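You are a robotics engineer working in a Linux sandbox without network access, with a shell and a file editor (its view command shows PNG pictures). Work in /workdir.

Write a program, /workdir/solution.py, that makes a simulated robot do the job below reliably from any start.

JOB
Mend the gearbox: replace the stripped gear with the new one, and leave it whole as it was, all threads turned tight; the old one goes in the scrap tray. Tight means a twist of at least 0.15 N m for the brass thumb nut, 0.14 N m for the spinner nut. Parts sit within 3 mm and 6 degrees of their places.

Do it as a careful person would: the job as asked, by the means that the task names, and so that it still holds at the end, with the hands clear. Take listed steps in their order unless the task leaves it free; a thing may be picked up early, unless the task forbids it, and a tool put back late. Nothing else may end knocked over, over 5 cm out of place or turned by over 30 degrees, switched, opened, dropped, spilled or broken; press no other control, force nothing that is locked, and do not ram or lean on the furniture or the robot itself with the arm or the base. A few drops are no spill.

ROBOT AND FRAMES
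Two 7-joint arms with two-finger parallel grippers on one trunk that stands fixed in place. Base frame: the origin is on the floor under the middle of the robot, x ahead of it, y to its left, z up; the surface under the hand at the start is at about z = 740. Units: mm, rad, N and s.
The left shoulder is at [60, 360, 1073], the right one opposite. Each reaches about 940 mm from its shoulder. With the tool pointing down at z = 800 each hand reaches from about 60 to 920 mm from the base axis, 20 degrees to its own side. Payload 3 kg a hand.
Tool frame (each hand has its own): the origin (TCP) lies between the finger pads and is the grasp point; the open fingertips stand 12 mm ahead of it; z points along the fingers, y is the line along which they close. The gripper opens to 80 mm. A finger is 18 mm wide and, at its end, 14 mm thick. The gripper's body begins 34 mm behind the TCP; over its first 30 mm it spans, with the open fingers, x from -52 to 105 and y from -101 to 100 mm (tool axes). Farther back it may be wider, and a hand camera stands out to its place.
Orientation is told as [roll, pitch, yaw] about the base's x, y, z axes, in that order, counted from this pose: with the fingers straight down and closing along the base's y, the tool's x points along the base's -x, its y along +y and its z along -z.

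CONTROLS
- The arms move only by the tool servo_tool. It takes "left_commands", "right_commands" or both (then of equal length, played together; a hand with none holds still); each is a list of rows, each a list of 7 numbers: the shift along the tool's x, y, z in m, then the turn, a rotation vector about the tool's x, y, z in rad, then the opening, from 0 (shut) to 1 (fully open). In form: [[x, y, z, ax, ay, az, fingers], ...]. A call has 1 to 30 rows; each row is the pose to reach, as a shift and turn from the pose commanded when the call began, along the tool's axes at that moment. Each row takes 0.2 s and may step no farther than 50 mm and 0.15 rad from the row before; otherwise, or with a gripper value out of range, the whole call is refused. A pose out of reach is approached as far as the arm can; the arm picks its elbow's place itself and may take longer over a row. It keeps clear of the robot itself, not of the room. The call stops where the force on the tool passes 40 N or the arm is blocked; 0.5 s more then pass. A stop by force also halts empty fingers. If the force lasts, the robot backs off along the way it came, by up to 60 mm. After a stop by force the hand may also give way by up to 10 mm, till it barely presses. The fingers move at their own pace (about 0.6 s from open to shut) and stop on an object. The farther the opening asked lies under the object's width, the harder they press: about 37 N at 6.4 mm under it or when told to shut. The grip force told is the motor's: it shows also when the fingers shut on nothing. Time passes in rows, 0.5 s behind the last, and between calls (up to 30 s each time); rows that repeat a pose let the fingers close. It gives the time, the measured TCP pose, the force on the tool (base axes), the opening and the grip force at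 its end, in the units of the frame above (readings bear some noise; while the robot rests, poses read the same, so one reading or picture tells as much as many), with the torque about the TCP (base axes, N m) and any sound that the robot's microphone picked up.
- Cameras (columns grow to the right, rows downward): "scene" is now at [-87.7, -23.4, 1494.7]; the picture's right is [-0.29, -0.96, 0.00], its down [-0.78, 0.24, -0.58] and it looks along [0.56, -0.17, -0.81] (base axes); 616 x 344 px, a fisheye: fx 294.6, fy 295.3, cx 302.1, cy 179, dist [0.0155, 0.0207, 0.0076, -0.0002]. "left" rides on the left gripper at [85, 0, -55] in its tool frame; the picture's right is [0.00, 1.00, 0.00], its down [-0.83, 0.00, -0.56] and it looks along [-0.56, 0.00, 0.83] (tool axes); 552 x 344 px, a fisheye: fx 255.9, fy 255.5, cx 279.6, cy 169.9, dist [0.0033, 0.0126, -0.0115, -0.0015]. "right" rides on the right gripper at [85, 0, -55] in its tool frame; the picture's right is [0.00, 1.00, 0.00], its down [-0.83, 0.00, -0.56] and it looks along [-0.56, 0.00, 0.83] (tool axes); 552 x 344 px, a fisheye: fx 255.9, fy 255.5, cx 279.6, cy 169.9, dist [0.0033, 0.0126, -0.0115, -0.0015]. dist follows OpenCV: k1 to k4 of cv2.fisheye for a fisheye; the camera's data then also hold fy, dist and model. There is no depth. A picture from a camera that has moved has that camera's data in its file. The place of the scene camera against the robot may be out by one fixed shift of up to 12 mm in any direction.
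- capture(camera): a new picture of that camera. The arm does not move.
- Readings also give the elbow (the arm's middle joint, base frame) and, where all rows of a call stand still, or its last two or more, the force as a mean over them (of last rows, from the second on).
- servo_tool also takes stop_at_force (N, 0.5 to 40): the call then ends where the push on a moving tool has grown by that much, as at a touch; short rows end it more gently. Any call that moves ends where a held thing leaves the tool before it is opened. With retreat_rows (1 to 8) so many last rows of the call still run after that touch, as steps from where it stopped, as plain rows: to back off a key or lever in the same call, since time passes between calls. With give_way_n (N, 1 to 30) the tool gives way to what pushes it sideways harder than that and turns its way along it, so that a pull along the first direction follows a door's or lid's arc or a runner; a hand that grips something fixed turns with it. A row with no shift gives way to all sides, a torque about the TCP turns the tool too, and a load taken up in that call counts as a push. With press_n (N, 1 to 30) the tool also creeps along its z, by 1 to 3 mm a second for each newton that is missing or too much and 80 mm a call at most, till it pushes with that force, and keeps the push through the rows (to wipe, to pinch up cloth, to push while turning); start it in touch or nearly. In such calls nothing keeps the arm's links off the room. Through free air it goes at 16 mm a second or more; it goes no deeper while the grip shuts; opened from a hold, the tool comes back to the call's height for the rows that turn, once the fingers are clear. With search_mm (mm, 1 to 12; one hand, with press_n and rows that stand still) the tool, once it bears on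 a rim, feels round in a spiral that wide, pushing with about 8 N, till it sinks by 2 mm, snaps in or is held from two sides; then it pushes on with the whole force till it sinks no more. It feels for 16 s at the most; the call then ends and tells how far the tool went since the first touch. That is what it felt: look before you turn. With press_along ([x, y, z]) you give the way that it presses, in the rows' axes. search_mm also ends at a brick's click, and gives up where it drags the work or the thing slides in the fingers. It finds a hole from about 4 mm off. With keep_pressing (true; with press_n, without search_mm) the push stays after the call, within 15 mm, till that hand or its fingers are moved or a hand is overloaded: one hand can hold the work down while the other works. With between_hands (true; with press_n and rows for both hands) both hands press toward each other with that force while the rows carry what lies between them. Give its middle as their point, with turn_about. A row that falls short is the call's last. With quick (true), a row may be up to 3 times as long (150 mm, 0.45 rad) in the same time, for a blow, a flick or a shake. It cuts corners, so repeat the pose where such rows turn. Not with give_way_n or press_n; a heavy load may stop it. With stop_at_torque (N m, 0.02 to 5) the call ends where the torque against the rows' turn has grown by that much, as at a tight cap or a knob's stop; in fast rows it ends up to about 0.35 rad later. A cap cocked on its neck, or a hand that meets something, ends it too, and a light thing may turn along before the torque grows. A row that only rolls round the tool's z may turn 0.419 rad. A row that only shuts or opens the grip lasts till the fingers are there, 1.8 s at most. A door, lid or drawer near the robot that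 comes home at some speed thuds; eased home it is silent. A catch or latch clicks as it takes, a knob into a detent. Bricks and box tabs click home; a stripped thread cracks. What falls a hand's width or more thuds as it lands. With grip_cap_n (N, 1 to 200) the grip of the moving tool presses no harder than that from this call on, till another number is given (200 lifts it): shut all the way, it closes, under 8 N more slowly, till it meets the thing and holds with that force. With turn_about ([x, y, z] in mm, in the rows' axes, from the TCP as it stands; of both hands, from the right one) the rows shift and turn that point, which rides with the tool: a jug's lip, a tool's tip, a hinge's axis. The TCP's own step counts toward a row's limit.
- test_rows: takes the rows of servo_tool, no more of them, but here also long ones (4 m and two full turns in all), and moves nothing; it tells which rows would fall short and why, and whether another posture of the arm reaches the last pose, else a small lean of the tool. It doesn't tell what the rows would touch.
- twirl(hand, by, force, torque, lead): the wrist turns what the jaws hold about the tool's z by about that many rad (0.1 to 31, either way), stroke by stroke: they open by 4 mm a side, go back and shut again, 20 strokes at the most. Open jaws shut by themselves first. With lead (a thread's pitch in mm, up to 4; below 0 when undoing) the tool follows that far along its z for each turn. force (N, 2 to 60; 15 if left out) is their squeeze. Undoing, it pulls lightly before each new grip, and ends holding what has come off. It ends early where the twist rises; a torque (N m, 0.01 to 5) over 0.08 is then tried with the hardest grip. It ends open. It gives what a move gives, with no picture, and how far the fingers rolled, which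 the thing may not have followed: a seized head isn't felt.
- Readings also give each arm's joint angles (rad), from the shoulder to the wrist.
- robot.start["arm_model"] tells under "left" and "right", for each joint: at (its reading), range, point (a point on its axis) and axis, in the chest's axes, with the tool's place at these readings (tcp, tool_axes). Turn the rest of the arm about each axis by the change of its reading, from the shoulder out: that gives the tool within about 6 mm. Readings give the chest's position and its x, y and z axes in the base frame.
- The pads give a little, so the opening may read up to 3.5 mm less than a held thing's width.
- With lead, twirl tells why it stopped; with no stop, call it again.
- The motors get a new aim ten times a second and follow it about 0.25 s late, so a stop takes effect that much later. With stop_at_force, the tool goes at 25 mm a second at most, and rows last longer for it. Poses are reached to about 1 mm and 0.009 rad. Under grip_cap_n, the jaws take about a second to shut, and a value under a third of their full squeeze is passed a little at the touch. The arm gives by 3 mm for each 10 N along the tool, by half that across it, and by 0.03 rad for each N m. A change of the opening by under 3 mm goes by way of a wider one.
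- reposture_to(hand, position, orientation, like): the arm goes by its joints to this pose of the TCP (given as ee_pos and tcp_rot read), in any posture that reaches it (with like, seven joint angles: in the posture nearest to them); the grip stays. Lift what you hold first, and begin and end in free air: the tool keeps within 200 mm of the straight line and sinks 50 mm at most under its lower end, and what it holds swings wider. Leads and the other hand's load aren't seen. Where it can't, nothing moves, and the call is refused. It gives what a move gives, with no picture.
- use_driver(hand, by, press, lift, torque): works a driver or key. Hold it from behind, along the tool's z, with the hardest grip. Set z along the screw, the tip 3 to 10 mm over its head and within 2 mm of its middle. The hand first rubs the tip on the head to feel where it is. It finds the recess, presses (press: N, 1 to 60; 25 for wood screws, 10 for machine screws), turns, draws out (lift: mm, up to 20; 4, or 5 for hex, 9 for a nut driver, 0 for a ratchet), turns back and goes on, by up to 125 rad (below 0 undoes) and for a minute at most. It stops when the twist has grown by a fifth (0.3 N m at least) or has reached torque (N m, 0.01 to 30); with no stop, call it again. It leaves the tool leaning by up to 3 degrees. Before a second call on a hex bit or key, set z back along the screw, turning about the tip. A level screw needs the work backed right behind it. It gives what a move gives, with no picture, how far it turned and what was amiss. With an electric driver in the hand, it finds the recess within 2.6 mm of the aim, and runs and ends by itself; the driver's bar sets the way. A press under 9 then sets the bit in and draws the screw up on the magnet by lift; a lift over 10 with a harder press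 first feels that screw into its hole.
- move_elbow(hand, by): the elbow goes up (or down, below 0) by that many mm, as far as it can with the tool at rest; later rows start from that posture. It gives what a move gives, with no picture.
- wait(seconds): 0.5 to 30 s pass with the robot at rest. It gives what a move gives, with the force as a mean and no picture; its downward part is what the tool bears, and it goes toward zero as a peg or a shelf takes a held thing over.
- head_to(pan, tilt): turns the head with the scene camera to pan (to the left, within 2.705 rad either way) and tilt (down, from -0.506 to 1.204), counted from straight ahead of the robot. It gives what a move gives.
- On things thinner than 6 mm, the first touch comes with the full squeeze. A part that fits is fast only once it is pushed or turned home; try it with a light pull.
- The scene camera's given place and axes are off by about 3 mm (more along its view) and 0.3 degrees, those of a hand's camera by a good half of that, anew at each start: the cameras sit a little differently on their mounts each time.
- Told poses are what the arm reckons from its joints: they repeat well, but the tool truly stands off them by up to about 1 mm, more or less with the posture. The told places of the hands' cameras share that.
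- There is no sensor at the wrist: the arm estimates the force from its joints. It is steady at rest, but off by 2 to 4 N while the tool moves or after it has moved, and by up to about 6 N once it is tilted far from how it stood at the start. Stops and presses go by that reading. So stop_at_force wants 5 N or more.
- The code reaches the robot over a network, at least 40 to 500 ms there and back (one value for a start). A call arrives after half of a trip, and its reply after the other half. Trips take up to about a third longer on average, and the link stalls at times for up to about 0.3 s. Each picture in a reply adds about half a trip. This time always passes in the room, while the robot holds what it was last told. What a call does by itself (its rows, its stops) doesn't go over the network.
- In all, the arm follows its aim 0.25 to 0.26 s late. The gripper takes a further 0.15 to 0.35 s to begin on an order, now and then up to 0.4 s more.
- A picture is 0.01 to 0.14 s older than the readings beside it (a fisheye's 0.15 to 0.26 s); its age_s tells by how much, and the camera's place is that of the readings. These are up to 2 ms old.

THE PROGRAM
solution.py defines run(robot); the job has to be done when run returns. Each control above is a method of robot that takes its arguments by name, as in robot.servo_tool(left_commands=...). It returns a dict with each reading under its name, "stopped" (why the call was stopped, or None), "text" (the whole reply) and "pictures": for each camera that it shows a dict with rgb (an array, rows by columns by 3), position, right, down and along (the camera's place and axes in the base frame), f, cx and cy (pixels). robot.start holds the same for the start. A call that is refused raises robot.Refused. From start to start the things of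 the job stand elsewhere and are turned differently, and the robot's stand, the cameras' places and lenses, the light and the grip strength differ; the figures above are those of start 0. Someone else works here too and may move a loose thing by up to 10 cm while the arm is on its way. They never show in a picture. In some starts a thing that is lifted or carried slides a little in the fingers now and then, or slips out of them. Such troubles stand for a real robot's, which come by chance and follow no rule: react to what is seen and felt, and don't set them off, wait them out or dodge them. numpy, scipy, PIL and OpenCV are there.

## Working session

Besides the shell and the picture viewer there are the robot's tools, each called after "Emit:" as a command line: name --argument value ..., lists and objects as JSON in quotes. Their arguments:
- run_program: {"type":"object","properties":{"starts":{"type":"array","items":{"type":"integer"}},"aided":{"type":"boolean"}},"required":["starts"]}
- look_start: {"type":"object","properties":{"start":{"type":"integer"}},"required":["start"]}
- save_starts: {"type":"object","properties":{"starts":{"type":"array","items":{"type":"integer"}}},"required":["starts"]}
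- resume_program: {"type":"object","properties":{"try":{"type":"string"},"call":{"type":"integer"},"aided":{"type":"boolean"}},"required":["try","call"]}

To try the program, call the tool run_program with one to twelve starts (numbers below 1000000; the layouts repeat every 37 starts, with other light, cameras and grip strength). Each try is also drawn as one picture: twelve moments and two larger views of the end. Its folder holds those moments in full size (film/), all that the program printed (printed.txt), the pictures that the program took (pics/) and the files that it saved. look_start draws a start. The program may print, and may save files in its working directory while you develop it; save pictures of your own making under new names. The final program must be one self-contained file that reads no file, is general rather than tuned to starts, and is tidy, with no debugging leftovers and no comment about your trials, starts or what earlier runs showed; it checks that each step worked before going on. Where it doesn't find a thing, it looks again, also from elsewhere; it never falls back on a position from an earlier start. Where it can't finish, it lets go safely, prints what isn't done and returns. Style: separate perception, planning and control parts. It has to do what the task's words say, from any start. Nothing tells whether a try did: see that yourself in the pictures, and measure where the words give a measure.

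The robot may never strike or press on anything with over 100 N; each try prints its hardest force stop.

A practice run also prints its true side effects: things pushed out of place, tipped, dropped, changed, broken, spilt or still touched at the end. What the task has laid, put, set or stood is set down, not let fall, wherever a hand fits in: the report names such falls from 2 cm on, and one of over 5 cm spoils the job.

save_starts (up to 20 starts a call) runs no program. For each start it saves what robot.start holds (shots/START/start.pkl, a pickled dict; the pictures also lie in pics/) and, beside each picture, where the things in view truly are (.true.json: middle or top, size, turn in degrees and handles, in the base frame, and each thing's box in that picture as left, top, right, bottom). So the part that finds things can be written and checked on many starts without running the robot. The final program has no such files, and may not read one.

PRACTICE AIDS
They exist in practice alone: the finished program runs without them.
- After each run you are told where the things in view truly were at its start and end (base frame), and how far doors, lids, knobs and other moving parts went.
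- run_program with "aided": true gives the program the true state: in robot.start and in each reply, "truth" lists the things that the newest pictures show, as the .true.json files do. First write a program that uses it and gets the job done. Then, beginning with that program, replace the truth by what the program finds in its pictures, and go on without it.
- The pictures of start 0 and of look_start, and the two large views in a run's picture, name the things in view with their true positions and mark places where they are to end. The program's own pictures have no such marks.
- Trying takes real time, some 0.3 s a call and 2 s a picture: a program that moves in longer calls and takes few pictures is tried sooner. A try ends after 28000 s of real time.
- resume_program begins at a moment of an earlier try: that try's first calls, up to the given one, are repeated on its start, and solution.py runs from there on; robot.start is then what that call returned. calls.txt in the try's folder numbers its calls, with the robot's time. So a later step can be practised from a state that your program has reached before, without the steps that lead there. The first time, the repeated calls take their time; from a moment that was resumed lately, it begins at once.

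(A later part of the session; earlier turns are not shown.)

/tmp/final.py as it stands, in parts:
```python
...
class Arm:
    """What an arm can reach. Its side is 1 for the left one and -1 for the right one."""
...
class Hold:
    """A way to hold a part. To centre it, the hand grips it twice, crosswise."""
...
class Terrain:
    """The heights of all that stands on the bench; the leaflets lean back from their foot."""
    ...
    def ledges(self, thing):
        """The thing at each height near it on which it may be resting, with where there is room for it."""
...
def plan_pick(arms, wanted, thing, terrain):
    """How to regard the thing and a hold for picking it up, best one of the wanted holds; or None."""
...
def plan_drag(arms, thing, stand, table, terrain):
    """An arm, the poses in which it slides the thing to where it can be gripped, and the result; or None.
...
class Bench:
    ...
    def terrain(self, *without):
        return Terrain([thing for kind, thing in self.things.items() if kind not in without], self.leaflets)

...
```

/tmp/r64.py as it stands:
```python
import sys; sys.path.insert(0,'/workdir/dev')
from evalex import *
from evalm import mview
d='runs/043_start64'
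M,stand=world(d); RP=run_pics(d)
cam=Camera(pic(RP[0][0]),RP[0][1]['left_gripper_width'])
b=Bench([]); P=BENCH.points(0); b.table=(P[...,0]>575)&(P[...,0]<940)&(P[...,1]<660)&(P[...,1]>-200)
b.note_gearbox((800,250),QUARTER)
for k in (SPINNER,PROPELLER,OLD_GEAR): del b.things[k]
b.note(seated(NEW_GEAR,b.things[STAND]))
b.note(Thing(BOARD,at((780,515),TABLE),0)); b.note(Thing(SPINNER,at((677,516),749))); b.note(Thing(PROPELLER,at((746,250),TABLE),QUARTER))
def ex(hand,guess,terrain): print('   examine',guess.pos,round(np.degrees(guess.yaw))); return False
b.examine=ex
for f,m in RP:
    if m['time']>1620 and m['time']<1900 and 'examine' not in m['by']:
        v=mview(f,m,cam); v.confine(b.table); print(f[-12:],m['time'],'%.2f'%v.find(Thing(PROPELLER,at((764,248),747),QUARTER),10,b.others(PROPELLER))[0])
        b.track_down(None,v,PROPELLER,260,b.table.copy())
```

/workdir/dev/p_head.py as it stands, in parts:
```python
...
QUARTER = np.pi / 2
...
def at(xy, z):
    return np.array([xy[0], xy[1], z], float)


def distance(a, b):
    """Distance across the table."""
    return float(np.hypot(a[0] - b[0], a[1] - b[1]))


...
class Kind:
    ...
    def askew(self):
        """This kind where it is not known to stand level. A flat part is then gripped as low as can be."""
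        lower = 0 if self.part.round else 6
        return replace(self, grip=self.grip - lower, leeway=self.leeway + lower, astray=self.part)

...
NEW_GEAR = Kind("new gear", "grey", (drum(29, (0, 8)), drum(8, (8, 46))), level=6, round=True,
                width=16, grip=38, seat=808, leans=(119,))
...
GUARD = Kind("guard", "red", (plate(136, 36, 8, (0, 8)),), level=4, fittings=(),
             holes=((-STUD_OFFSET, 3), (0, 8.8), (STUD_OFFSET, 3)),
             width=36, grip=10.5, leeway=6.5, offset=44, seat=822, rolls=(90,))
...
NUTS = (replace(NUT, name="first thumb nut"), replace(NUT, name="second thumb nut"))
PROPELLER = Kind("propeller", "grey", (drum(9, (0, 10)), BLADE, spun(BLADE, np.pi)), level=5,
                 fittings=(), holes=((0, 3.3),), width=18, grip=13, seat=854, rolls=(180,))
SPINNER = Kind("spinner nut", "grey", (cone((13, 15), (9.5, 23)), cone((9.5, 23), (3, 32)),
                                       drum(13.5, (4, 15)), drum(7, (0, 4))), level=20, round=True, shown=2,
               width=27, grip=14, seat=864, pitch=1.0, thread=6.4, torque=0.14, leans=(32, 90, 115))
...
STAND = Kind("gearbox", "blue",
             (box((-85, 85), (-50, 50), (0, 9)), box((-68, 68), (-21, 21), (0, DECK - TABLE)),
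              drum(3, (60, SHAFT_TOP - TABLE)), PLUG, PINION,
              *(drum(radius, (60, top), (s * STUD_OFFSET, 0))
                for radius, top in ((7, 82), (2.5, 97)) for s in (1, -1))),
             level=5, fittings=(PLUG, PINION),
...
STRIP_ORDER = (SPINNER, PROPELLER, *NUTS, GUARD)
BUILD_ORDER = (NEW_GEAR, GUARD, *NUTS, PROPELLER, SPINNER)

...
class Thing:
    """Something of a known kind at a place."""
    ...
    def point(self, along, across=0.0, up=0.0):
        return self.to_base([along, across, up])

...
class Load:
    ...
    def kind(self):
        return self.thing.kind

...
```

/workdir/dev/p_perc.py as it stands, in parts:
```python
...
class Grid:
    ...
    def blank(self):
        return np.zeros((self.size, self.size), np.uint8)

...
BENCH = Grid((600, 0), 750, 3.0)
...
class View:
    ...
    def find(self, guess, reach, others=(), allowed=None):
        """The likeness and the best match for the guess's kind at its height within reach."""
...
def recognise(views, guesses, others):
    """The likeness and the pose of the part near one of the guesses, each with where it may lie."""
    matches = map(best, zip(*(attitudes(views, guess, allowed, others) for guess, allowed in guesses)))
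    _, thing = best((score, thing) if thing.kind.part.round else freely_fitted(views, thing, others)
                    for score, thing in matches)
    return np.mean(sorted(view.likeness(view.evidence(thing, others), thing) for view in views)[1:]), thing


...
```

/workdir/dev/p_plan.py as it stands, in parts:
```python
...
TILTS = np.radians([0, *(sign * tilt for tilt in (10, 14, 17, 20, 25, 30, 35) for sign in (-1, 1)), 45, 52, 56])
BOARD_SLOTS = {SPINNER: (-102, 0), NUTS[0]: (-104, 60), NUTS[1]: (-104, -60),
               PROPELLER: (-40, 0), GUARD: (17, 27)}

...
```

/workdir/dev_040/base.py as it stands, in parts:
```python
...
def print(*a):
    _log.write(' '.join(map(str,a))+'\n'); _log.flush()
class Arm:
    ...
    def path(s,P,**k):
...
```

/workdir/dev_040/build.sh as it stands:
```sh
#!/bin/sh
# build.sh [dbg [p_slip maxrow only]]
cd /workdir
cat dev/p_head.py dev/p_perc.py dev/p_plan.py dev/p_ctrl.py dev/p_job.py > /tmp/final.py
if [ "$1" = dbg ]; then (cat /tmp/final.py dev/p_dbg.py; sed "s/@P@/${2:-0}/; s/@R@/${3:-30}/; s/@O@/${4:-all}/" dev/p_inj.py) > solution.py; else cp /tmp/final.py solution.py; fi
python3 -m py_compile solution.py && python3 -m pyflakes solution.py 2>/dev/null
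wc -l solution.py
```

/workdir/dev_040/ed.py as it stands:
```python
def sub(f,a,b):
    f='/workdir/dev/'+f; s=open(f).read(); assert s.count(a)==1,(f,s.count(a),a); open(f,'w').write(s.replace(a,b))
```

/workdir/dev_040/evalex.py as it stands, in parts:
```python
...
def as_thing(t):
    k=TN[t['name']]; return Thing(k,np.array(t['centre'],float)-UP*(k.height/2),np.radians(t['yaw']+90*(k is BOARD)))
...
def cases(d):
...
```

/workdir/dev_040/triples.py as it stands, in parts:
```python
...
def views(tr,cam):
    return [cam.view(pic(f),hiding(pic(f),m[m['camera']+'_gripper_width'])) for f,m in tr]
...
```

```bash
cd /workdir && cat > /tmp/lab.py <<'E'
import sys; sys.path.insert(0,'/workdir/dev')
from evalex import *
for d in sys.argv[1:]:
  n=0
  for i,l,part,g,me,rest,tr,cam in cases(d):
    stand=rest[0]; lab=stand.point(0,38,7)
    allt=rest+[as_thing(me)]
    if distance(g,lab)>75 or any(t.kind is PROPELLER and distance(t.pos,lab)<120 for t in allt): continue
    others=[t for t in allt if (t.kind.width or t.kind is STAND) and t.kind is not PROPELLER]
    V=views(tr,cam); guess=Thing(PROPELLER,lab,QUARTER); terrain=Terrain(rest,BENCH.blank())
    lk,th=recognise(V,[*terrain.ledges(guess)],others)
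    print(d[5:],i,'recognise %.2f'%lk,th.pos-lab,'find',['%.2f'%v.find(guess,20,others)[0] for v in V],flush=True); n+=1
    if n>1: break
E
(python3 /tmp/lab.py runs/043_start{27,65,66,67,68,69} runs/041_start185 runs/035_start156 > /tmp/l1.txt & python3 /tmp/lab.py runs/043_start{70,71,72,73,74} runs/035_start{94,164} > /tmp/l2.txt; wait); cat /tmp/l?.txt
cat >> /tmp/r64.py <<'E'
arms=[Arm(1,(60,360,1073)),Arm(-1,(60,-360,1073))]
t=Thing(PROPELLER,at((763.4,247.6),749),np.radians(85)); ter=b.terrain(PROPELLER)
for k in (PROPELLER,PROPELLER.askew()):
    t=replace(t,kind=k); print('pick',plan_pick(arms,[Hold(arms[0])],t,ter))
    r=plan_drag(arms,t,b.things[STAND],b.table,ter); print(r and (r[0].side,r[1][0],r[1][-1].pos,r[2].pos))
E
python3 /tmp/r64.py | tail -4 | cut -c1-250
```

```text
043_start65 0 recognise 0.00 [ 34.44  -3.88 -19.  ] find ['0.00', '0.00', '0.00']
043_start66 0 recognise 0.00 [30.3  -0.28 -6.86] find ['0.00', '0.00', '0.00']
043_start66 4 recognise 0.00 [32.37 -0.35 -6.73] find ['0.00', '0.00', '0.00']
043_start68 9 recognise 0.00 [-5.02  0.03  5.  ] find ['0.00', '0.00', '0.00']
041_start185 0 recognise 0.00 [ 39.99   0.18 -10.44] find ['0.00', '0.00', '0.00']
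041_start185 4 recognise 0.00 [ 25.07   6.21 -17.44] find ['0.00', '0.00', '0.00']
035_start156 3 recognise 0.00 [ 36.92   0.86 -16.96] find ['0.00', '0.00', '0.00']
043_start70 9 recognise 0.00 [ 31.27   0.73 -18.34] find ['0.00', '0.00', '0.00']
043_start70 10 recognise 0.00 [ 31.96   0.84 -19.  ] find ['0.00', '0.00', '0.00']
043_start73 2 recognise 0.00 [ 22.67   1.5  -19.  ] find ['0.46', '0.54', '0.00']
043_start73 9 recognise 0.00 [ 23.72  -3.49 -19.  ] find ['0.25', '0.30', '0.00']
043_start74 3 recognise 0.00 [ 31.65  -0.33 -12.32] find ['0.00', '0.00', '0.00']
043_start74 4 recognise 0.00 [ 34.49  -0.96 -10.06] find ['0.00', '0.33', '0.00']
035_start94 10 recognise 0.00 [30.46  0.16 -4.73] find ['0.00', '0.00', '0.00']
035_start94 12 recognise 0.00 [33.29  0.56 -4.98] find ['0.00', '0.00', '0.00']
pick None
(1, Pose(pos=array([767.81, 337.47, 773.89]), yaw=-1.0471975511965974, pitch=np.float64(-0.5235987755982988), roll=0.0), array([637.81, 337.47, 764.89]), array([633.4, 247.6, 740. ]))
pick None
(1, Pose(pos=array([767.81, 337.47, 773.89]), yaw=-1.0471975511965974, pitch=np.float64(-0.5235987755982988), roll=0.0), array([637.81, 337.47, 764.89]), array([633.4, 247.6, 740. ]))
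```

```bash
cd /workdir && python3 - <<'E'
import sys; sys.path.insert(0,'/workdir/dev')
from ed import sub
sub('p_plan.py','''BOARD_SLOTS = {SPINNER: (-102, 0), NUTS[0]: (-104, 60), NUTS[1]: (-104, -60),
''','''
# The first nut off lies farthest from the gearbox, so that none is carried over another.
BOARD_SLOTS = {SPINNER: (-100, 60), NUTS[0]: (-104, 0), NUTS[1]: (-104, -60),
''')
sub('p_head.py','''BUILD_ORDER = (NEW_GEAR, GUARD, *NUTS, PROPELLER, SPINNER)''','''BUILD_ORDER = (NEW_GEAR, *reversed(STRIP_ORDER))''')
E
rm -rf dev_043; cp -r dev dev_043; sh dev/build.sh dbg 0.3 22 all
```

```text
2019 solution.py
```

Emit:
run_program --starts '[44,45,46,47,48,49,50,51,52,53,54,55]' --aided true

```text
start 44: the program ran to its end; ended at 1562 s after 717 calls; force stops 0; side effects: none; picture: runs/044_start44/film.png
truly, at the start (base frame, mm): new gear middle [626.0, 93.0, 763.0], turned 25.0 degrees; gear guard middle [750.0, 150.0, 826.0], turned -90.0 degrees; slow flyer propeller middle [750.0, 150.0, 859.0], turned -90.0 degrees; brass thumb nut middle [750.0, 206.0, 837.0], turned -90.0 degrees; brass thumb nut middle [750.0, 94.0, 837.0], turned -90.0 degrees; spinner nut middle [750.0, 150.0, 880.0], turned -90.0 degrees; stripped gear middle [750.0, 150.0, 831.0], turned -90.0 degrees; scrap tray top [810.0, -105.0, 744.0], turned -90.0 degrees; scrap tray middle [810.0, -105.0, 754.0], turned -90.0 degrees; quad propeller middle [656.0, -410.0, 763.0], turned -90.0 degrees
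truly, at the end (base frame, mm): new gear middle [750.0, 149.0, 831.0], turned 120.0 degrees; gear guard middle [751.0, 150.0, 826.0], turned -90.0 degrees; slow flyer propeller middle [750.0, 150.0, 859.0], turned 88.0 degrees; brass thumb nut middle [750.0, 206.0, 837.0], turned 110.0 degrees; brass thumb nut middle [750.0, 94.0, 837.0], turned -166.0 degrees; spinner nut middle [750.0, 150.0, 880.0], turned -98.0 degrees; stripped gear middle [811.0, -105.0, 767.0], turned -111.0 degrees; scrap tray top [810.0, -105.0, 744.0], turned -90.0 degrees; quad propeller middle [656.0, -410.0, 763.0], turned -90.0 degrees; quad propeller middle [712.0, -410.0, 763.0], turned -90.0 degrees; drive parts board middle [730.0, 415.0, 752.0], turned -90.0 degrees; quad propeller middle [768.0, -410.0, 763.0], turned -90.0 degrees; propeller board middle [740.0, -410.0, 752.0], turned -90.0 degrees; quadcopter frame middle [750.0, -650.0, 767.0], turned -90.0 degrees; quad propeller middle [824.0, -410.0, 763.0], turned -90.0 degrees; alloy thumb nut middle [643.0, -845.0, 757.0], turned -90.0 degrees
the spinner nut has left the fingers; trying again
the fingers did not close on the spinner nut; trying again
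the first thumb nut has left the fingers; trying again
the guard has left the fingers; trying again
the fingers did not close on the guard; trying again
the new gear has left the fingers; trying again
the fingers did not close on the new gear; trying again
the second thumb nut has left the fingers; trying again
the fingers did not close on the second thumb nut; trying again
the propeller has left the fingers; trying again
the fingers did not close on the propeller; trying again
the propeller has left the fingers; trying again
the fingers did not close on the propeller; trying again
the spinner nut has left the fingers; trying again
The gearbox is mended and the stripped gear is in the scrap tray.

start 45: the program ran to its end; ended at 1494 s after 661 calls; force stops 0; side effects: none; picture: runs/044_start45/film.png
truly, at the start (base frame, mm): new gear middle [858.0, 82.0, 763.0], turned 103.0 degrees; gear guard middle [750.0, 150.0, 826.0], turned -90.0 degrees; slow flyer propeller middle [750.0, 150.0, 859.0], turned -90.0 degrees; brass thumb nut middle [750.0, 206.0, 837.0], turned -90.0 degrees; brass thumb nut middle [750.0, 94.0, 837.0], turned -90.0 degrees; spinner nut middle [750.0, 150.0, 880.0], turned -90.0 degrees; stripped gear middle [750.0, 150.0, 831.0], turned -90.0 degrees; scrap tray top [715.0, -86.0, 744.0], turned 179.0 degrees; scrap tray middle [715.0, -86.0, 754.0], turned 179.0 degrees; drive parts board middle [730.0, 415.0, 752.0], turned -90.0 degrees; quad propeller middle [656.0, -410.0, 763.0], turned -90.0 degrees; quad propeller middle [712.0, -410.0, 763.0], turned -90.0 degrees
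truly, at the end (base frame, mm): new gear middle [750.0, 150.0, 831.0], turned 6.0 degrees; gear guard middle [751.0, 149.0, 826.0], turned -90.0 degrees; slow flyer propeller middle [750.0, 149.0, 859.0], turned -91.0 degrees; brass thumb nut middle [750.0, 94.0, 837.0], turned -118.0 degrees; spinner nut middle [750.0, 150.0, 881.0], turned 160.0 degrees; stripped gear middle [715.0, -86.0, 767.0], turned -118.0 degrees; scrap tray top [715.0, -86.0, 744.0], turned 179.0 degrees; quad propeller middle [656.0, -410.0, 763.0], turned -90.0 degrees; quad propeller middle [712.0, -410.0, 763.0], turned -90.0 degrees; drive parts board middle [731.0, 415.0, 752.0], turned -90.0 degrees; quad propeller middle [768.0, -410.0, 763.0], turned -90.0 degrees; propeller board middle [740.0, -410.0, 752.0], turned -90.0 degrees; quadcopter frame middle [750.0, -650.0, 767.0], turned -90.0 degrees; quad propeller middle [824.0, -410.0, 763.0], turned -90.0 degrees; alloy thumb nut middle [643.0, -845.0, 757.0], turned -90.0 degrees; spacer sleeve middle [695.0, -845.0, 763.0], turned -90.0 degrees
the second thumb nut has left the fingers; trying again
the fingers did not close on the second thumb nut; trying again
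the second thumb nut has left the fingers; trying again
the guard has left the fingers; trying again
the stripped gear has left the fingers; trying again
the stripped gear has left the fingers; trying again
the stripped gear has left the fingers; trying again
the second thumb nut has left the fingers; trying again
the fingers did not close on the second thumb nut; trying again
The gearbox is mended and the stripped gear is in the scrap tray.

start 46: the program ran to its end; ended at 2031 s after 975 calls; force stops 0; side effects: none; picture: runs/044_start46/film.png
truly, at the start (base frame, mm): new gear middle [638.0, 216.0, 763.0], turned 152.0 degrees; gear guard middle [750.0, 100.0, 826.0], turned -90.0 degrees; slow flyer propeller middle [750.0, 100.0, 859.0], turned -90.0 degrees; brass thumb nut middle [750.0, 156.0, 837.0], turned -90.0 degrees; brass thumb nut middle [750.0, 44.0, 837.0], turned -90.0 degrees; spinner nut middle [750.0, 100.0, 880.0], turned -90.0 degrees; stripped gear middle [750.0, 100.0, 831.0], turned -90.0 degrees; scrap tray top [746.0, -102.0, 744.0], turned -166.0 degrees; drive parts board middle [730.0, 365.0, 752.0], turned -90.0 degrees
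truly, at the end (base frame, mm): new gear middle [750.0, 100.0, 831.0], turned -166.0 degrees; gear guard middle [750.0, 100.0, 826.0], turned -90.0 degrees; slow flyer propeller middle [750.0, 99.0, 859.0], turned -90.0 degrees; brass thumb nut middle [750.0, 156.0, 837.0], turned -45.0 degrees; brass thumb nut middle [750.0, 44.0, 837.0], turned 37.0 degrees; spinner nut middle [750.0, 100.0, 881.0], turned 162.0 degrees; stripped gear middle [749.0, -102.0, 767.0], turned -87.0 degrees; scrap tray top [746.0, -102.0, 744.0], turned -166.0 degrees; quad propeller middle [656.0, -460.0, 763.0], turned -90.0 degrees; quad propeller middle [712.0, -460.0, 763.0], turned -90.0 degrees; quad propeller middle [768.0, -460.0, 763.0], turned -90.0 degrees; propeller board middle [740.0, -460.0, 752.0], turned -90.0 degrees; quad propeller middle [824.0, -460.0, 763.0], turned -90.0 degrees; drive parts board middle [732.0, 365.0, 752.0], turned -90.0 degrees; quadcopter frame middle [750.0, -700.0, 767.0], turned -90.0 degrees
the stripped gear has left the fingers; trying again
the fingers did not close on the stripped gear; trying again
the stripped gear has left the fingers; trying again
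the new gear has left the fingers; trying again
the fingers did not close on the new gear; trying again
the new gear has left the fingers; trying again
the fingers did not close on the new gear; trying again
the second thumb nut has left the fingers; trying again
the fingers did not close on the second thumb nut; trying again
the second thumb nut has left the fingers; trying again
the fingers did not close on the second thumb nut; trying again
the second thumb nut has left the fingers; trying again
the fingers did not close on the second thumb nut; trying again
the first thumb nut has left the fingers; trying again
the fingers did not close on the first thumb nut; trying again
the propeller has left the fingers; trying again
the fingers did not close on the propeller; trying again
the propeller has left the fingers; trying again
the fingers did not close on the propeller; trying again
The gearbox is mended and the stripped gear is in the scrap tray.

start 47: the program ran to its end; ended at 1487 s after 631 calls; force stops 0; side effects: none; picture: runs/044_start47/film.png
truly, at the start (base frame, mm): new gear middle [764.0, -35.0, 763.0], turned -43.0 degrees; gear guard middle [750.0, 250.0, 826.0], turned -90.0 degrees; slow flyer propeller middle [750.0, 250.0, 859.0], turned -90.0 degrees; brass thumb nut middle [750.0, 306.0, 837.0], turned -90.0 degrees; brass thumb nut middle [750.0, 194.0, 837.0], turned -90.0 degrees; spinner nut middle [750.0, 250.0, 880.0], turned -90.0 degrees; stripped gear middle [750.0, 250.0, 831.0], turned -90.0 degrees; scrap tray top [629.0, 121.0, 744.0], turned 115.0 degrees
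truly, at the end (base frame, mm): new gear middle [750.0, 250.0, 831.0], turned 74.0 degrees; gear guard middle [750.0, 249.0, 826.0], turned -90.0 degrees; slow flyer propeller middle [750.0, 249.0, 859.0], turned -90.0 degrees; brass thumb nut middle [750.0, 306.0, 837.0], turned 177.0 degrees; brass thumb nut middle [750.0, 194.0, 837.0], turned -67.0 degrees; spinner nut middle [750.0, 250.0, 880.0], turned -150.0 degrees; stripped gear middle [627.0, 122.0, 767.0], turned -103.0 degrees; scrap tray top [629.0, 121.0, 744.0], turned 115.0 degrees; drive parts board middle [730.0, 515.0, 752.0], turned -90.0 degrees; quadcopter frame middle [750.0, -550.0, 767.0], turned -90.0 degrees; quad propeller middle [656.0, -310.0, 763.0], turned -90.0 degrees; quad propeller middle [712.0, -310.0, 763.0], turned -90.0 degrees; alloy thumb nut middle [643.0, -745.0, 757.0], turned -90.0 degrees; spacer sleeve middle [695.0, -745.0, 763.0], turned -90.0 degrees; quad propeller middle [768.0, -310.0, 763.0], turned -90.0 degrees; propeller board middle [740.0, -310.0, 752.0], turned -90.0 degrees
the first thumb nut has left the fingers; trying again
the second thumb nut has left the fingers; trying again
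the guard has left the fingers; trying again
the fingers did not close on the guard; trying again
the new gear has left the fingers; trying again
the first thumb nut has left the fingers; trying again
the fingers did not close on the first thumb nut; trying again
the spinner nut has left the fingers; trying again
the fingers did not close on the spinner nut; trying again
The gearbox is mended and the stripped gear is in the scrap tray.

start 48: the program ran to its end; ended at 1608 s after 769 calls; force stops 1, the hardest at 47 N; side effects: none; picture: runs/044_start48/film.png
truly, at the start (base frame, mm): new gear middle [617.0, 183.0, 763.0], turned -119.0 degrees; gear guard middle [750.0, 200.0, 826.0], turned -90.0 degrees; slow flyer propeller middle [750.0, 200.0, 859.0], turned -90.0 degrees; brass thumb nut middle [750.0, 256.0, 837.0], turned -90.0 degrees; brass thumb nut middle [750.0, 144.0, 837.0], turned -90.0 degrees; spinner nut middle [750.0, 200.0, 880.0], turned -90.0 degrees; stripped gear middle [750.0, 200.0, 831.0], turned -90.0 degrees; scrap tray top [810.0, -55.0, 744.0], turned -90.0 degrees; drive parts board middle [730.0, 465.0, 752.0], turned -90.0 degrees
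truly, at the end (base frame, mm): new gear middle [750.0, 200.0, 831.0], turned -24.0 degrees; gear guard middle [750.0, 199.0, 826.0], turned -90.0 degrees; slow flyer propeller middle [750.0, 200.0, 859.0], turned -91.0 degrees; brass thumb nut middle [750.0, 256.0, 837.0], turned -148.0 degrees; brass thumb nut middle [750.0, 144.0, 837.0], turned 107.0 degrees; spinner nut middle [750.0, 200.0, 881.0], turned 163.0 degrees; stripped gear middle [799.0, -82.0, 767.0], turned -90.0 degrees; scrap tray top [810.0, -55.0, 744.0], turned -90.0 degrees; drive parts board middle [733.0, 464.0, 752.0], turned -90.0 degrees; quad propeller middle [656.0, -360.0, 763.0], turned -90.0 degrees; quadcopter frame middle [750.0, -600.0, 767.0], turned -90.0 degrees; quad propeller middle [712.0, -360.0, 763.0], turned -90.0 degrees; quad propeller middle [768.0, -360.0, 763.0], turned -90.0 degrees; propeller board middle [740.0, -360.0, 752.0], turned -90.0 degrees; quad propeller middle [824.0, -360.0, 763.0], turned -90.0 degrees; alloy thumb nut middle [643.0, -795.0, 757.0], turned -90.0 degrees
the second thumb nut has left the fingers; trying again
the fingers did not close on the second thumb nut; trying again
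the guard has left the fingers; trying again
the stripped gear has left the fingers; trying again
the stripped gear has left the fingers; trying again
the second thumb nut has left the fingers; trying again
the fingers did not close on the second thumb nut; trying again
the second thumb nut has left the fingers; trying again
the fingers did not close on the second thumb nut; trying again
the propeller has left the fingers; trying again
the fingers did not close on the propeller; trying again
the left hand was stopped: it fell short; trying again
The gearbox is mended and the stripped gear is in the scrap tray.

start 49: the program ran to its end; ended at 1582 s after 682 calls; force stops 0; side effects: none; picture: runs/044_start49/film.png
truly, at the start (base frame, mm): new gear middle [683.0, -158.0, 763.0], turned -82.0 degrees; gear guard middle [800.0, 100.0, 826.0], turned -90.0 degrees; slow flyer propeller middle [800.0, 100.0, 859.0], turned -90.0 degrees; brass thumb nut middle [800.0, 156.0, 837.0], turned -90.0 degrees; brass thumb nut middle [800.0, 44.0, 837.0], turned -90.0 degrees; spinner nut middle [800.0, 100.0, 880.0], turned -90.0 degrees; stripped gear middle [800.0, 100.0, 831.0], turned -90.0 degrees; scrap tray top [860.0, -155.0, 744.0], turned -90.0 degrees; drive parts board middle [780.0, 365.0, 752.0], turned -90.0 degrees
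truly, at the end (base frame, mm): new gear middle [801.0, 100.0, 831.0], turned 32.0 degrees; gear guard middle [800.0, 100.0, 826.0], turned -90.0 degrees; slow flyer propeller middle [800.0, 99.0, 859.0], turned -91.0 degrees; brass thumb nut middle [800.0, 156.0, 837.0], turned -56.0 degrees; brass thumb nut middle [800.0, 44.0, 837.0], turned -169.0 degrees; spinner nut middle [800.0, 100.0, 880.0], turned 168.0 degrees; stripped gear middle [860.0, -157.0, 767.0], turned -113.0 degrees; scrap tray top [860.0, -155.0, 744.0], turned -90.0 degrees; quad propeller middle [706.0, -460.0, 763.0], turned -90.0 degrees; quad propeller middle [762.0, -460.0, 763.0], turned -90.0 degrees; propeller board middle [790.0, -460.0, 752.0], turned -90.0 degrees; quad propeller middle [818.0, -460.0, 763.0], turned -90.0 degrees; drive parts board middle [780.0, 365.0, 752.0], turned -90.0 degrees; quad propeller middle [874.0, -460.0, 763.0], turned -90.0 degrees; quadcopter frame middle [800.0, -700.0, 767.0], turned -90.0 degrees
the first thumb nut has left the fingers; trying again
the fingers did not close on the first thumb nut; trying again
the second thumb nut has left the fingers; trying again
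the fingers did not close on the second thumb nut; trying again
the guard has left the fingers; trying again
the fingers did not close on the guard; trying again
the guard has left the fingers; trying again
the stripped gear has left the fingers; trying again
the new gear has left the fingers; trying again
The gearbox is mended and the stripped gear is in the scrap tray.

start 50: the program ran to its end; ended at 1222 s after 569 calls; force stops 0; side effects: none; picture: runs/044_start50/film.png
truly, at the start (base frame, mm): new gear middle [653.0, 17.0, 763.0], turned -85.0 degrees; gear guard middle [800.0, 100.0, 826.0], turned -90.0 degrees; slow flyer propeller middle [800.0, 100.0, 859.0], turned -90.0 degrees; brass thumb nut middle [800.0, 156.0, 837.0], turned -90.0 degrees; brass thumb nut middle [800.0, 44.0, 837.0], turned -90.0 degrees; spinner nut middle [800.0, 100.0, 880.0], turned -90.0 degrees; stripped gear middle [800.0, 100.0, 831.0], turned -90.0 degrees; scrap tray top [704.0, -190.0, 744.0], turned 174.0 degrees; scrap tray middle [704.0, -190.0, 754.0], turned 174.0 degrees
truly, at the end (base frame, mm): new gear middle [800.0, 100.0, 831.0], turned 15.0 degrees; gear guard middle [801.0, 99.0, 826.0], turned -90.0 degrees; slow flyer propeller middle [800.0, 100.0, 859.0], turned -90.0 degrees; brass thumb nut middle [800.0, 156.0, 837.0], turned -157.0 degrees; brass thumb nut middle [800.0, 44.0, 837.0], turned 127.0 degrees; spinner nut middle [800.0, 100.0, 880.0], turned 136.0 degrees; stripped gear middle [705.0, -191.0, 767.0], turned -112.0 degrees; scrap tray top [704.0, -190.0, 744.0], turned 174.0 degrees; quad propeller middle [706.0, -460.0, 763.0], turned -90.0 degrees; quad propeller middle [762.0, -460.0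, 763.0], turned -90.0 degrees; propeller board middle [790.0, -460.0, 752.0], turned -90.0 degrees; quad propeller middle [818.0, -460.0, 763.0], turned -90.0 degrees; drive parts board middle [781.0, 365.0, 752.0], turned -90.0 degrees; quad propeller middle [874.0, -460.0, 763.0], turned -90.0 degrees; quadcopter frame middle [800.0, -700.0, 767.0], turned -90.0 degrees; scrap tray middle [704.0, -190.0, 754.0], turned 174.0 degrees
the propeller has left the fingers; trying again
something is in the way of the second thumb nut; trying again
the spinner nut has left the fingers; trying again
the spinner nut has left the fingers; trying again
the fingers did not close on the spinner nut; trying again
The gearbox is mended and the stripped gear is in the scrap tray.

start 51: the program ran to its end; ended at 1202 s after 543 calls; force stops 0; side effects: none; picture: runs/044_start51/film.png
truly, at the start (base frame, mm): new gear middle [651.0, -54.0, 763.0], turned 32.0 degrees; gear guard middle [750.0, 150.0, 826.0], turned -90.0 degrees; slow flyer propeller middle [750.0, 150.0, 859.0], turned -90.0 degrees; brass thumb nut middle [750.0, 206.0, 837.0], turned -90.0 degrees; brass thumb nut middle [750.0, 94.0, 837.0], turned -90.0 degrees; spinner nut middle [750.0, 150.0, 880.0], turned -90.0 degrees; stripped gear middle [750.0, 150.0, 831.0], turned -90.0 degrees; scrap tray top [810.0, -105.0, 744.0], turned -90.0 degrees; quad propeller middle [656.0, -410.0, 763.0], turned -90.0 degrees; quad propeller middle [712.0, -410.0, 763.0], turned -90.0 degrees; quad propeller middle [768.0, -410.0, 763.0], turned -90.0 degrees; propeller board middle [740.0, -410.0, 752.0], turned -90.0 degrees; scrap tray middle [810.0, -105.0, 754.0], turned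 -90.0 degrees; quad propeller middle [824.0, -410.0, 763.0], turned -90.0 degrees
truly, at the end (base frame, mm): new gear middle [750.0, 150.0, 831.0], turned 141.0 degrees; gear guard middle [750.0, 150.0, 826.0], turned -90.0 degrees; slow flyer propeller middle [750.0, 150.0, 859.0], turned -91.0 degrees; brass thumb nut middle [750.0, 206.0, 837.0], turned -156.0 degrees; brass thumb nut middle [750.0, 94.0, 837.0], turned 125.0 degrees; spinner nut middle [750.0, 150.0, 880.0], turned 173.0 degrees; stripped gear middle [812.0, -106.0, 767.0], turned -114.0 degrees; scrap tray top [810.0, -105.0, 744.0], turned -90.0 degrees; quad propeller middle [656.0, -410.0, 763.0], turned -90.0 degrees; quad propeller middle [712.0, -410.0, 763.0], turned -90.0 degrees; drive parts board middle [732.0, 415.0, 752.0], turned -90.0 degrees; quad propeller middle [768.0, -410.0, 763.0], turned -90.0 degrees; propeller board middle [740.0, -410.0, 752.0], turned -90.0 degrees; quadcopter frame middle [750.0, -650.0, 767.0], turned -90.0 degrees; quad propeller middle [824.0, -410.0, 763.0], turned -90.0 degrees; alloy thumb nut middle [643.0, -845.0, 757.0], turned -90.0 degrees
the propeller has left the fingers; trying again
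the propeller has left the fingers; trying again
the guard has left the fingers; trying again
the spinner nut has left the fingers; trying again
the spinner nut has left the fingers; trying again
the fingers did not close on the spinner nut; trying again
The gearbox is mended and the stripped gear is in the scrap tray.

start 52: the program ran to its end; ended at 1413 s after 692 calls; force stops 0; side effects: none; picture: runs/044_start52/film.png
truly, at the start (base frame, mm): new gear middle [657.0, -3.0, 763.0], turned 90.0 degrees; gear guard middle [750.0, 250.0, 826.0], turned -90.0 degrees; slow flyer propeller middle [750.0, 250.0, 859.0], turned -90.0 degrees; brass thumb nut middle [750.0, 306.0, 837.0], turned -90.0 degrees; brass thumb nut middle [750.0, 194.0, 837.0], turned -90.0 degrees; spinner nut middle [750.0, 250.0, 880.0], turned -90.0 degrees; stripped gear middle [750.0, 250.0, 831.0], turned -90.0 degrees; scrap tray top [810.0, -5.0, 744.0], turned -90.0 degrees
truly, at the end (base frame, mm): new gear middle [750.0, 250.0, 831.0], turned -164.0 degrees; gear guard middle [750.0, 249.0, 826.0], turned -90.0 degrees; slow flyer propeller middle [750.0, 250.0, 859.0], turned -91.0 degrees; spinner nut middle [750.0, 250.0, 881.0], turned -135.0 degrees; stripped gear middle [799.0, -7.0, 767.0], turned -106.0 degrees; scrap tray top [810.0, -5.0, 744.0], turned -90.0 degrees; drive parts board middle [730.0, 515.0, 752.0], turned -90.0 degrees; quadcopter frame middle [750.0, -550.0, 767.0], turned -90.0 degrees; quad propeller middle [656.0, -310.0, 763.0], turned -90.0 degrees; alloy thumb nut middle [643.0, -745.0, 757.0], turned -90.0 degrees; quad propeller middle [712.0, -310.0, 763.0], turned -90.0 degrees; spacer sleeve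 middle [695.0, -745.0, 763.0], turned -90.0 degrees; quad propeller middle [768.0, -310.0, 763.0], turned -90.0 degrees; propeller board middle [740.0, -310.0, 752.0], turned -90.0 degrees; quad speed controller middle [758.0, -760.0, 762.0], turned -90.0 degrees; alloy thumb nut middle [643.0, -795.0, 757.0], turned -90.0 degrees
the spinner nut has left the fingers; trying again
the fingers did not close on the spinner nut; trying again
the spinner nut has left the fingers; trying again
the guard has left the fingers; trying again
the fingers did not close on the guard; trying again
the fingers did not close on the new gear; trying again
the guard has left the fingers; trying again
the fingers did not close on the guard; trying again
the guard has left the fingers; trying again
the fingers did not close on the guard; trying again
The gearbox is mended and the stripped gear is in the scrap tray.

start 53: the program ran to its end; ended at 1833 s after 955 calls; force stops 0; side effects: none; picture: runs/044_start53/film.png
truly, at the start (base frame, mm): new gear middle [651.0, -37.0, 763.0], turned 129.0 degrees; gear guard middle [750.0, 100.0, 826.0], turned -90.0 degrees; slow flyer propeller middle [750.0, 100.0, 859.0], turned -90.0 degrees; brass thumb nut middle [750.0, 156.0, 837.0], turned -90.0 degrees; brass thumb nut middle [750.0, 44.0, 837.0], turned -90.0 degrees; spinner nut middle [750.0, 100.0, 880.0], turned -90.0 degrees; stripped gear middle [750.0, 100.0, 831.0], turned -90.0 degrees; scrap tray top [810.0, -155.0, 744.0], turned -90.0 degrees
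truly, at the end (base frame, mm): new gear middle [750.0, 100.0, 831.0], turned -52.0 degrees; gear guard middle [750.0, 99.0, 826.0], turned -90.0 degrees; slow flyer propeller middle [750.0, 99.0, 859.0], turned -91.0 degrees; brass thumb nut middle [750.0, 156.0, 837.0], turned 27.0 degrees; brass thumb nut middle [750.0, 44.0, 837.0], turned 124.0 degrees; spinner nut middle [750.0, 100.0, 881.0], turned -170.0 degrees; stripped gear middle [811.0, -156.0, 767.0], turned -117.0 degrees; scrap tray top [810.0, -155.0, 744.0], turned -90.0 degrees; quad propeller middle [656.0, -460.0, 763.0], turned -90.0 degrees; quad propeller middle [712.0, -460.0, 763.0], turned -90.0 degrees; quad propeller middle [768.0, -460.0, 763.0], turned -90.0 degrees; propeller board middle [740.0, -460.0, 752.0], turned -90.0 degrees; quad propeller middle [824.0, -460.0, 763.0], turned -90.0 degrees; drive parts board middle [730.0, 365.0, 752.0], turned -90.0 degrees; quadcopter frame middle [750.0, -700.0, 767.0], turned -90.0 degrees
the spinner nut has left the fingers; trying again
the fingers did not close on the spinner nut; trying again
the stripped gear has left the fingers; trying again
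the fingers did not close on the new gear; trying again
the guard has left the fingers; trying again
the fingers did not close on the guard; trying again
the first thumb nut has left the fingers; trying again
the fingers did not close on the first thumb nut; trying again
the first thumb nut has left the fingers; trying again
the fingers did not close on the first thumb nut; trying again
the first thumb nut has left the fingers; trying again
the fingers did not close on the first thumb nut; trying again
the propeller has left the fingers; trying again
the fingers did not close on the propeller; trying again
the propeller has left the fingers; trying again
the fingers did not close on the propeller; trying again
the spinner nut has left the fingers; trying again
the fingers did not close on the spinner nut; trying again
The gearbox is mended and the stripped gear is in the scrap tray.

start 54: the program ran to its end; ended at 325 s after 128 calls; force stops 0; side effects: none; picture: runs/044_start54/film.png
truly, at the start (base frame, mm): new gear middle [644.0, 32.0, 763.0], turned -27.0 degrees; gear guard middle [800.0, 200.0, 826.0], turned -90.0 degrees; slow flyer propeller middle [800.0, 200.0, 859.0], turned -90.0 degrees; brass thumb nut middle [800.0, 256.0, 837.0], turned -90.0 degrees; brass thumb nut middle [800.0, 144.0, 837.0], turned -90.0 degrees; spinner nut middle [800.0, 200.0, 880.0], turned -90.0 degrees; stripped gear middle [800.0, 200.0, 831.0], turned -90.0 degrees; scrap tray top [860.0, -55.0, 744.0], turned -90.0 degrees
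truly, at the end (base frame, mm): new gear middle [644.0, 32.0, 763.0], turned -27.0 degrees; gear guard middle [800.0, 200.0, 826.0], turned -90.0 degrees; slow flyer propeller middle [739.0, 464.0, 754.0], turned -90.0 degrees; brass thumb nut middle [800.0, 144.0, 837.0], turned -90.0 degrees; spinner nut middle [679.0, 525.0, 765.0], turned 6.0 degrees; stripped gear middle [800.0, 200.0, 831.0], turned -90.0 degrees; scrap tray top [860.0, -55.0, 744.0], turned -90.0 degrees; quad propeller middle [706.0, -360.0, 763.0], turned -90.0 degrees; drive parts board middle [780.0, 465.0, 752.0], turned -90.0 degrees; quadcopter frame middle [800.0, -600.0, 767.0], turned -90.0 degrees; quad propeller middle [762.0, -360.0, 763.0], turned -90.0 degrees; propeller board middle [790.0, -360.0, 752.0], turned -90.0 degrees; quad propeller middle [818.0, -360.0, 763.0], turned -90.0 degrees; alloy thumb nut middle [693.0, -795.0, 757.0], turned -90.0 degrees; quad propeller middle [874.0, -360.0, 763.0], turned -90.0 degrees; spacer sleeve middle [745.0, -795.0, 763.0], turned -90.0 degrees
Stopped: the first thumb nut does not come off.
Not done: take off the first thumb nut; take off the second thumb nut; take off the guard; put the stripped gear in the scrap tray; fit the new gear; fit the guard; fit the second thumb nut; fit the first thumb nut; fit the propeller; fit the spinner nut; see that the stripped gear is still in the tray.

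start 55: the program ran to its end; ended at 1571 s after 619 calls; force stops 0; side effects: none; picture: runs/044_start55/film.png
truly, at the start (base frame, mm): new gear middle [603.0, 35.0, 763.0], turned -39.0 degrees; gear guard middle [750.0, 150.0, 826.0], turned -90.0 degrees; slow flyer propeller middle [750.0, 150.0, 859.0], turned -90.0 degrees; brass thumb nut middle [750.0, 206.0, 837.0], turned -90.0 degrees; brass thumb nut middle [750.0, 94.0, 837.0], turned -90.0 degrees; spinner nut middle [750.0, 150.0, 880.0], turned -90.0 degrees; stripped gear middle [750.0, 150.0, 831.0], turned -90.0 degrees; scrap tray top [743.0, -49.0, 744.0], turned -90.0 degrees; quad propeller middle [656.0, -410.0, 763.0], turned -90.0 degrees; drive parts board middle [730.0, 415.0, 752.0], turned -90.0 degrees; quad propeller middle [712.0, -410.0, 763.0], turned -90.0 degrees; quad propeller middle [768.0, -410.0, 763.0], turned -90.0 degrees; propeller board middle [740.0, -410.0, 752.0], turned -90.0 degrees; scrap tray middle [743.0, -49.0, 754.0], turned -90.0 degrees; quad propeller middle [824.0, -410.0, 763.0], turned -90.0 degrees
truly, at the end (base frame, mm): new gear middle [750.0, 150.0, 831.0], turned 64.0 degrees; gear guard middle [751.0, 149.0, 826.0], turned -90.0 degrees; slow flyer propeller middle [750.0, 149.0, 859.0], turned -90.0 degrees; brass thumb nut middle [750.0, 206.0, 837.0], turned -155.0 degrees; brass thumb nut middle [750.0, 94.0, 837.0], turned 123.0 degrees; spinner nut middle [750.0, 150.0, 881.0], turned 164.0 degrees; stripped gear middle [742.0, -49.0, 767.0], turned -100.0 degrees; scrap tray top [743.0, -49.0, 744.0], turned -90.0 degrees; quad propeller middle [656.0, -410.0, 763.0], turned -90.0 degrees; quad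 propeller middle [712.0, -410.0, 763.0], turned -90.0 degrees; drive parts board middle [730.0, 415.0, 752.0], turned -90.0 degrees; quad propeller middle [768.0, -410.0, 763.0], turned -90.0 degrees; propeller board middle [740.0, -410.0, 752.0], turned -90.0 degrees; quadcopter frame middle [750.0, -650.0, 767.0], turned -90.0 degrees; quad propeller middle [824.0, -410.0, 763.0], turned -90.0 degrees; alloy thumb nut middle [643.0, -845.0, 757.0], turned -90.0 degrees
the propeller has left the fingers; trying again
the fingers did not close on the propeller; trying again
the first thumb nut has left the fingers; trying again
the guard has left the fingers; trying again
the fingers did not close on the guard; trying again
the guard has left the fingers; trying again
the fingers did not close on the guard; trying again
the guard has left the fingers; trying again
The gearbox is mended and the stripped gear is in the scrap tray.
```

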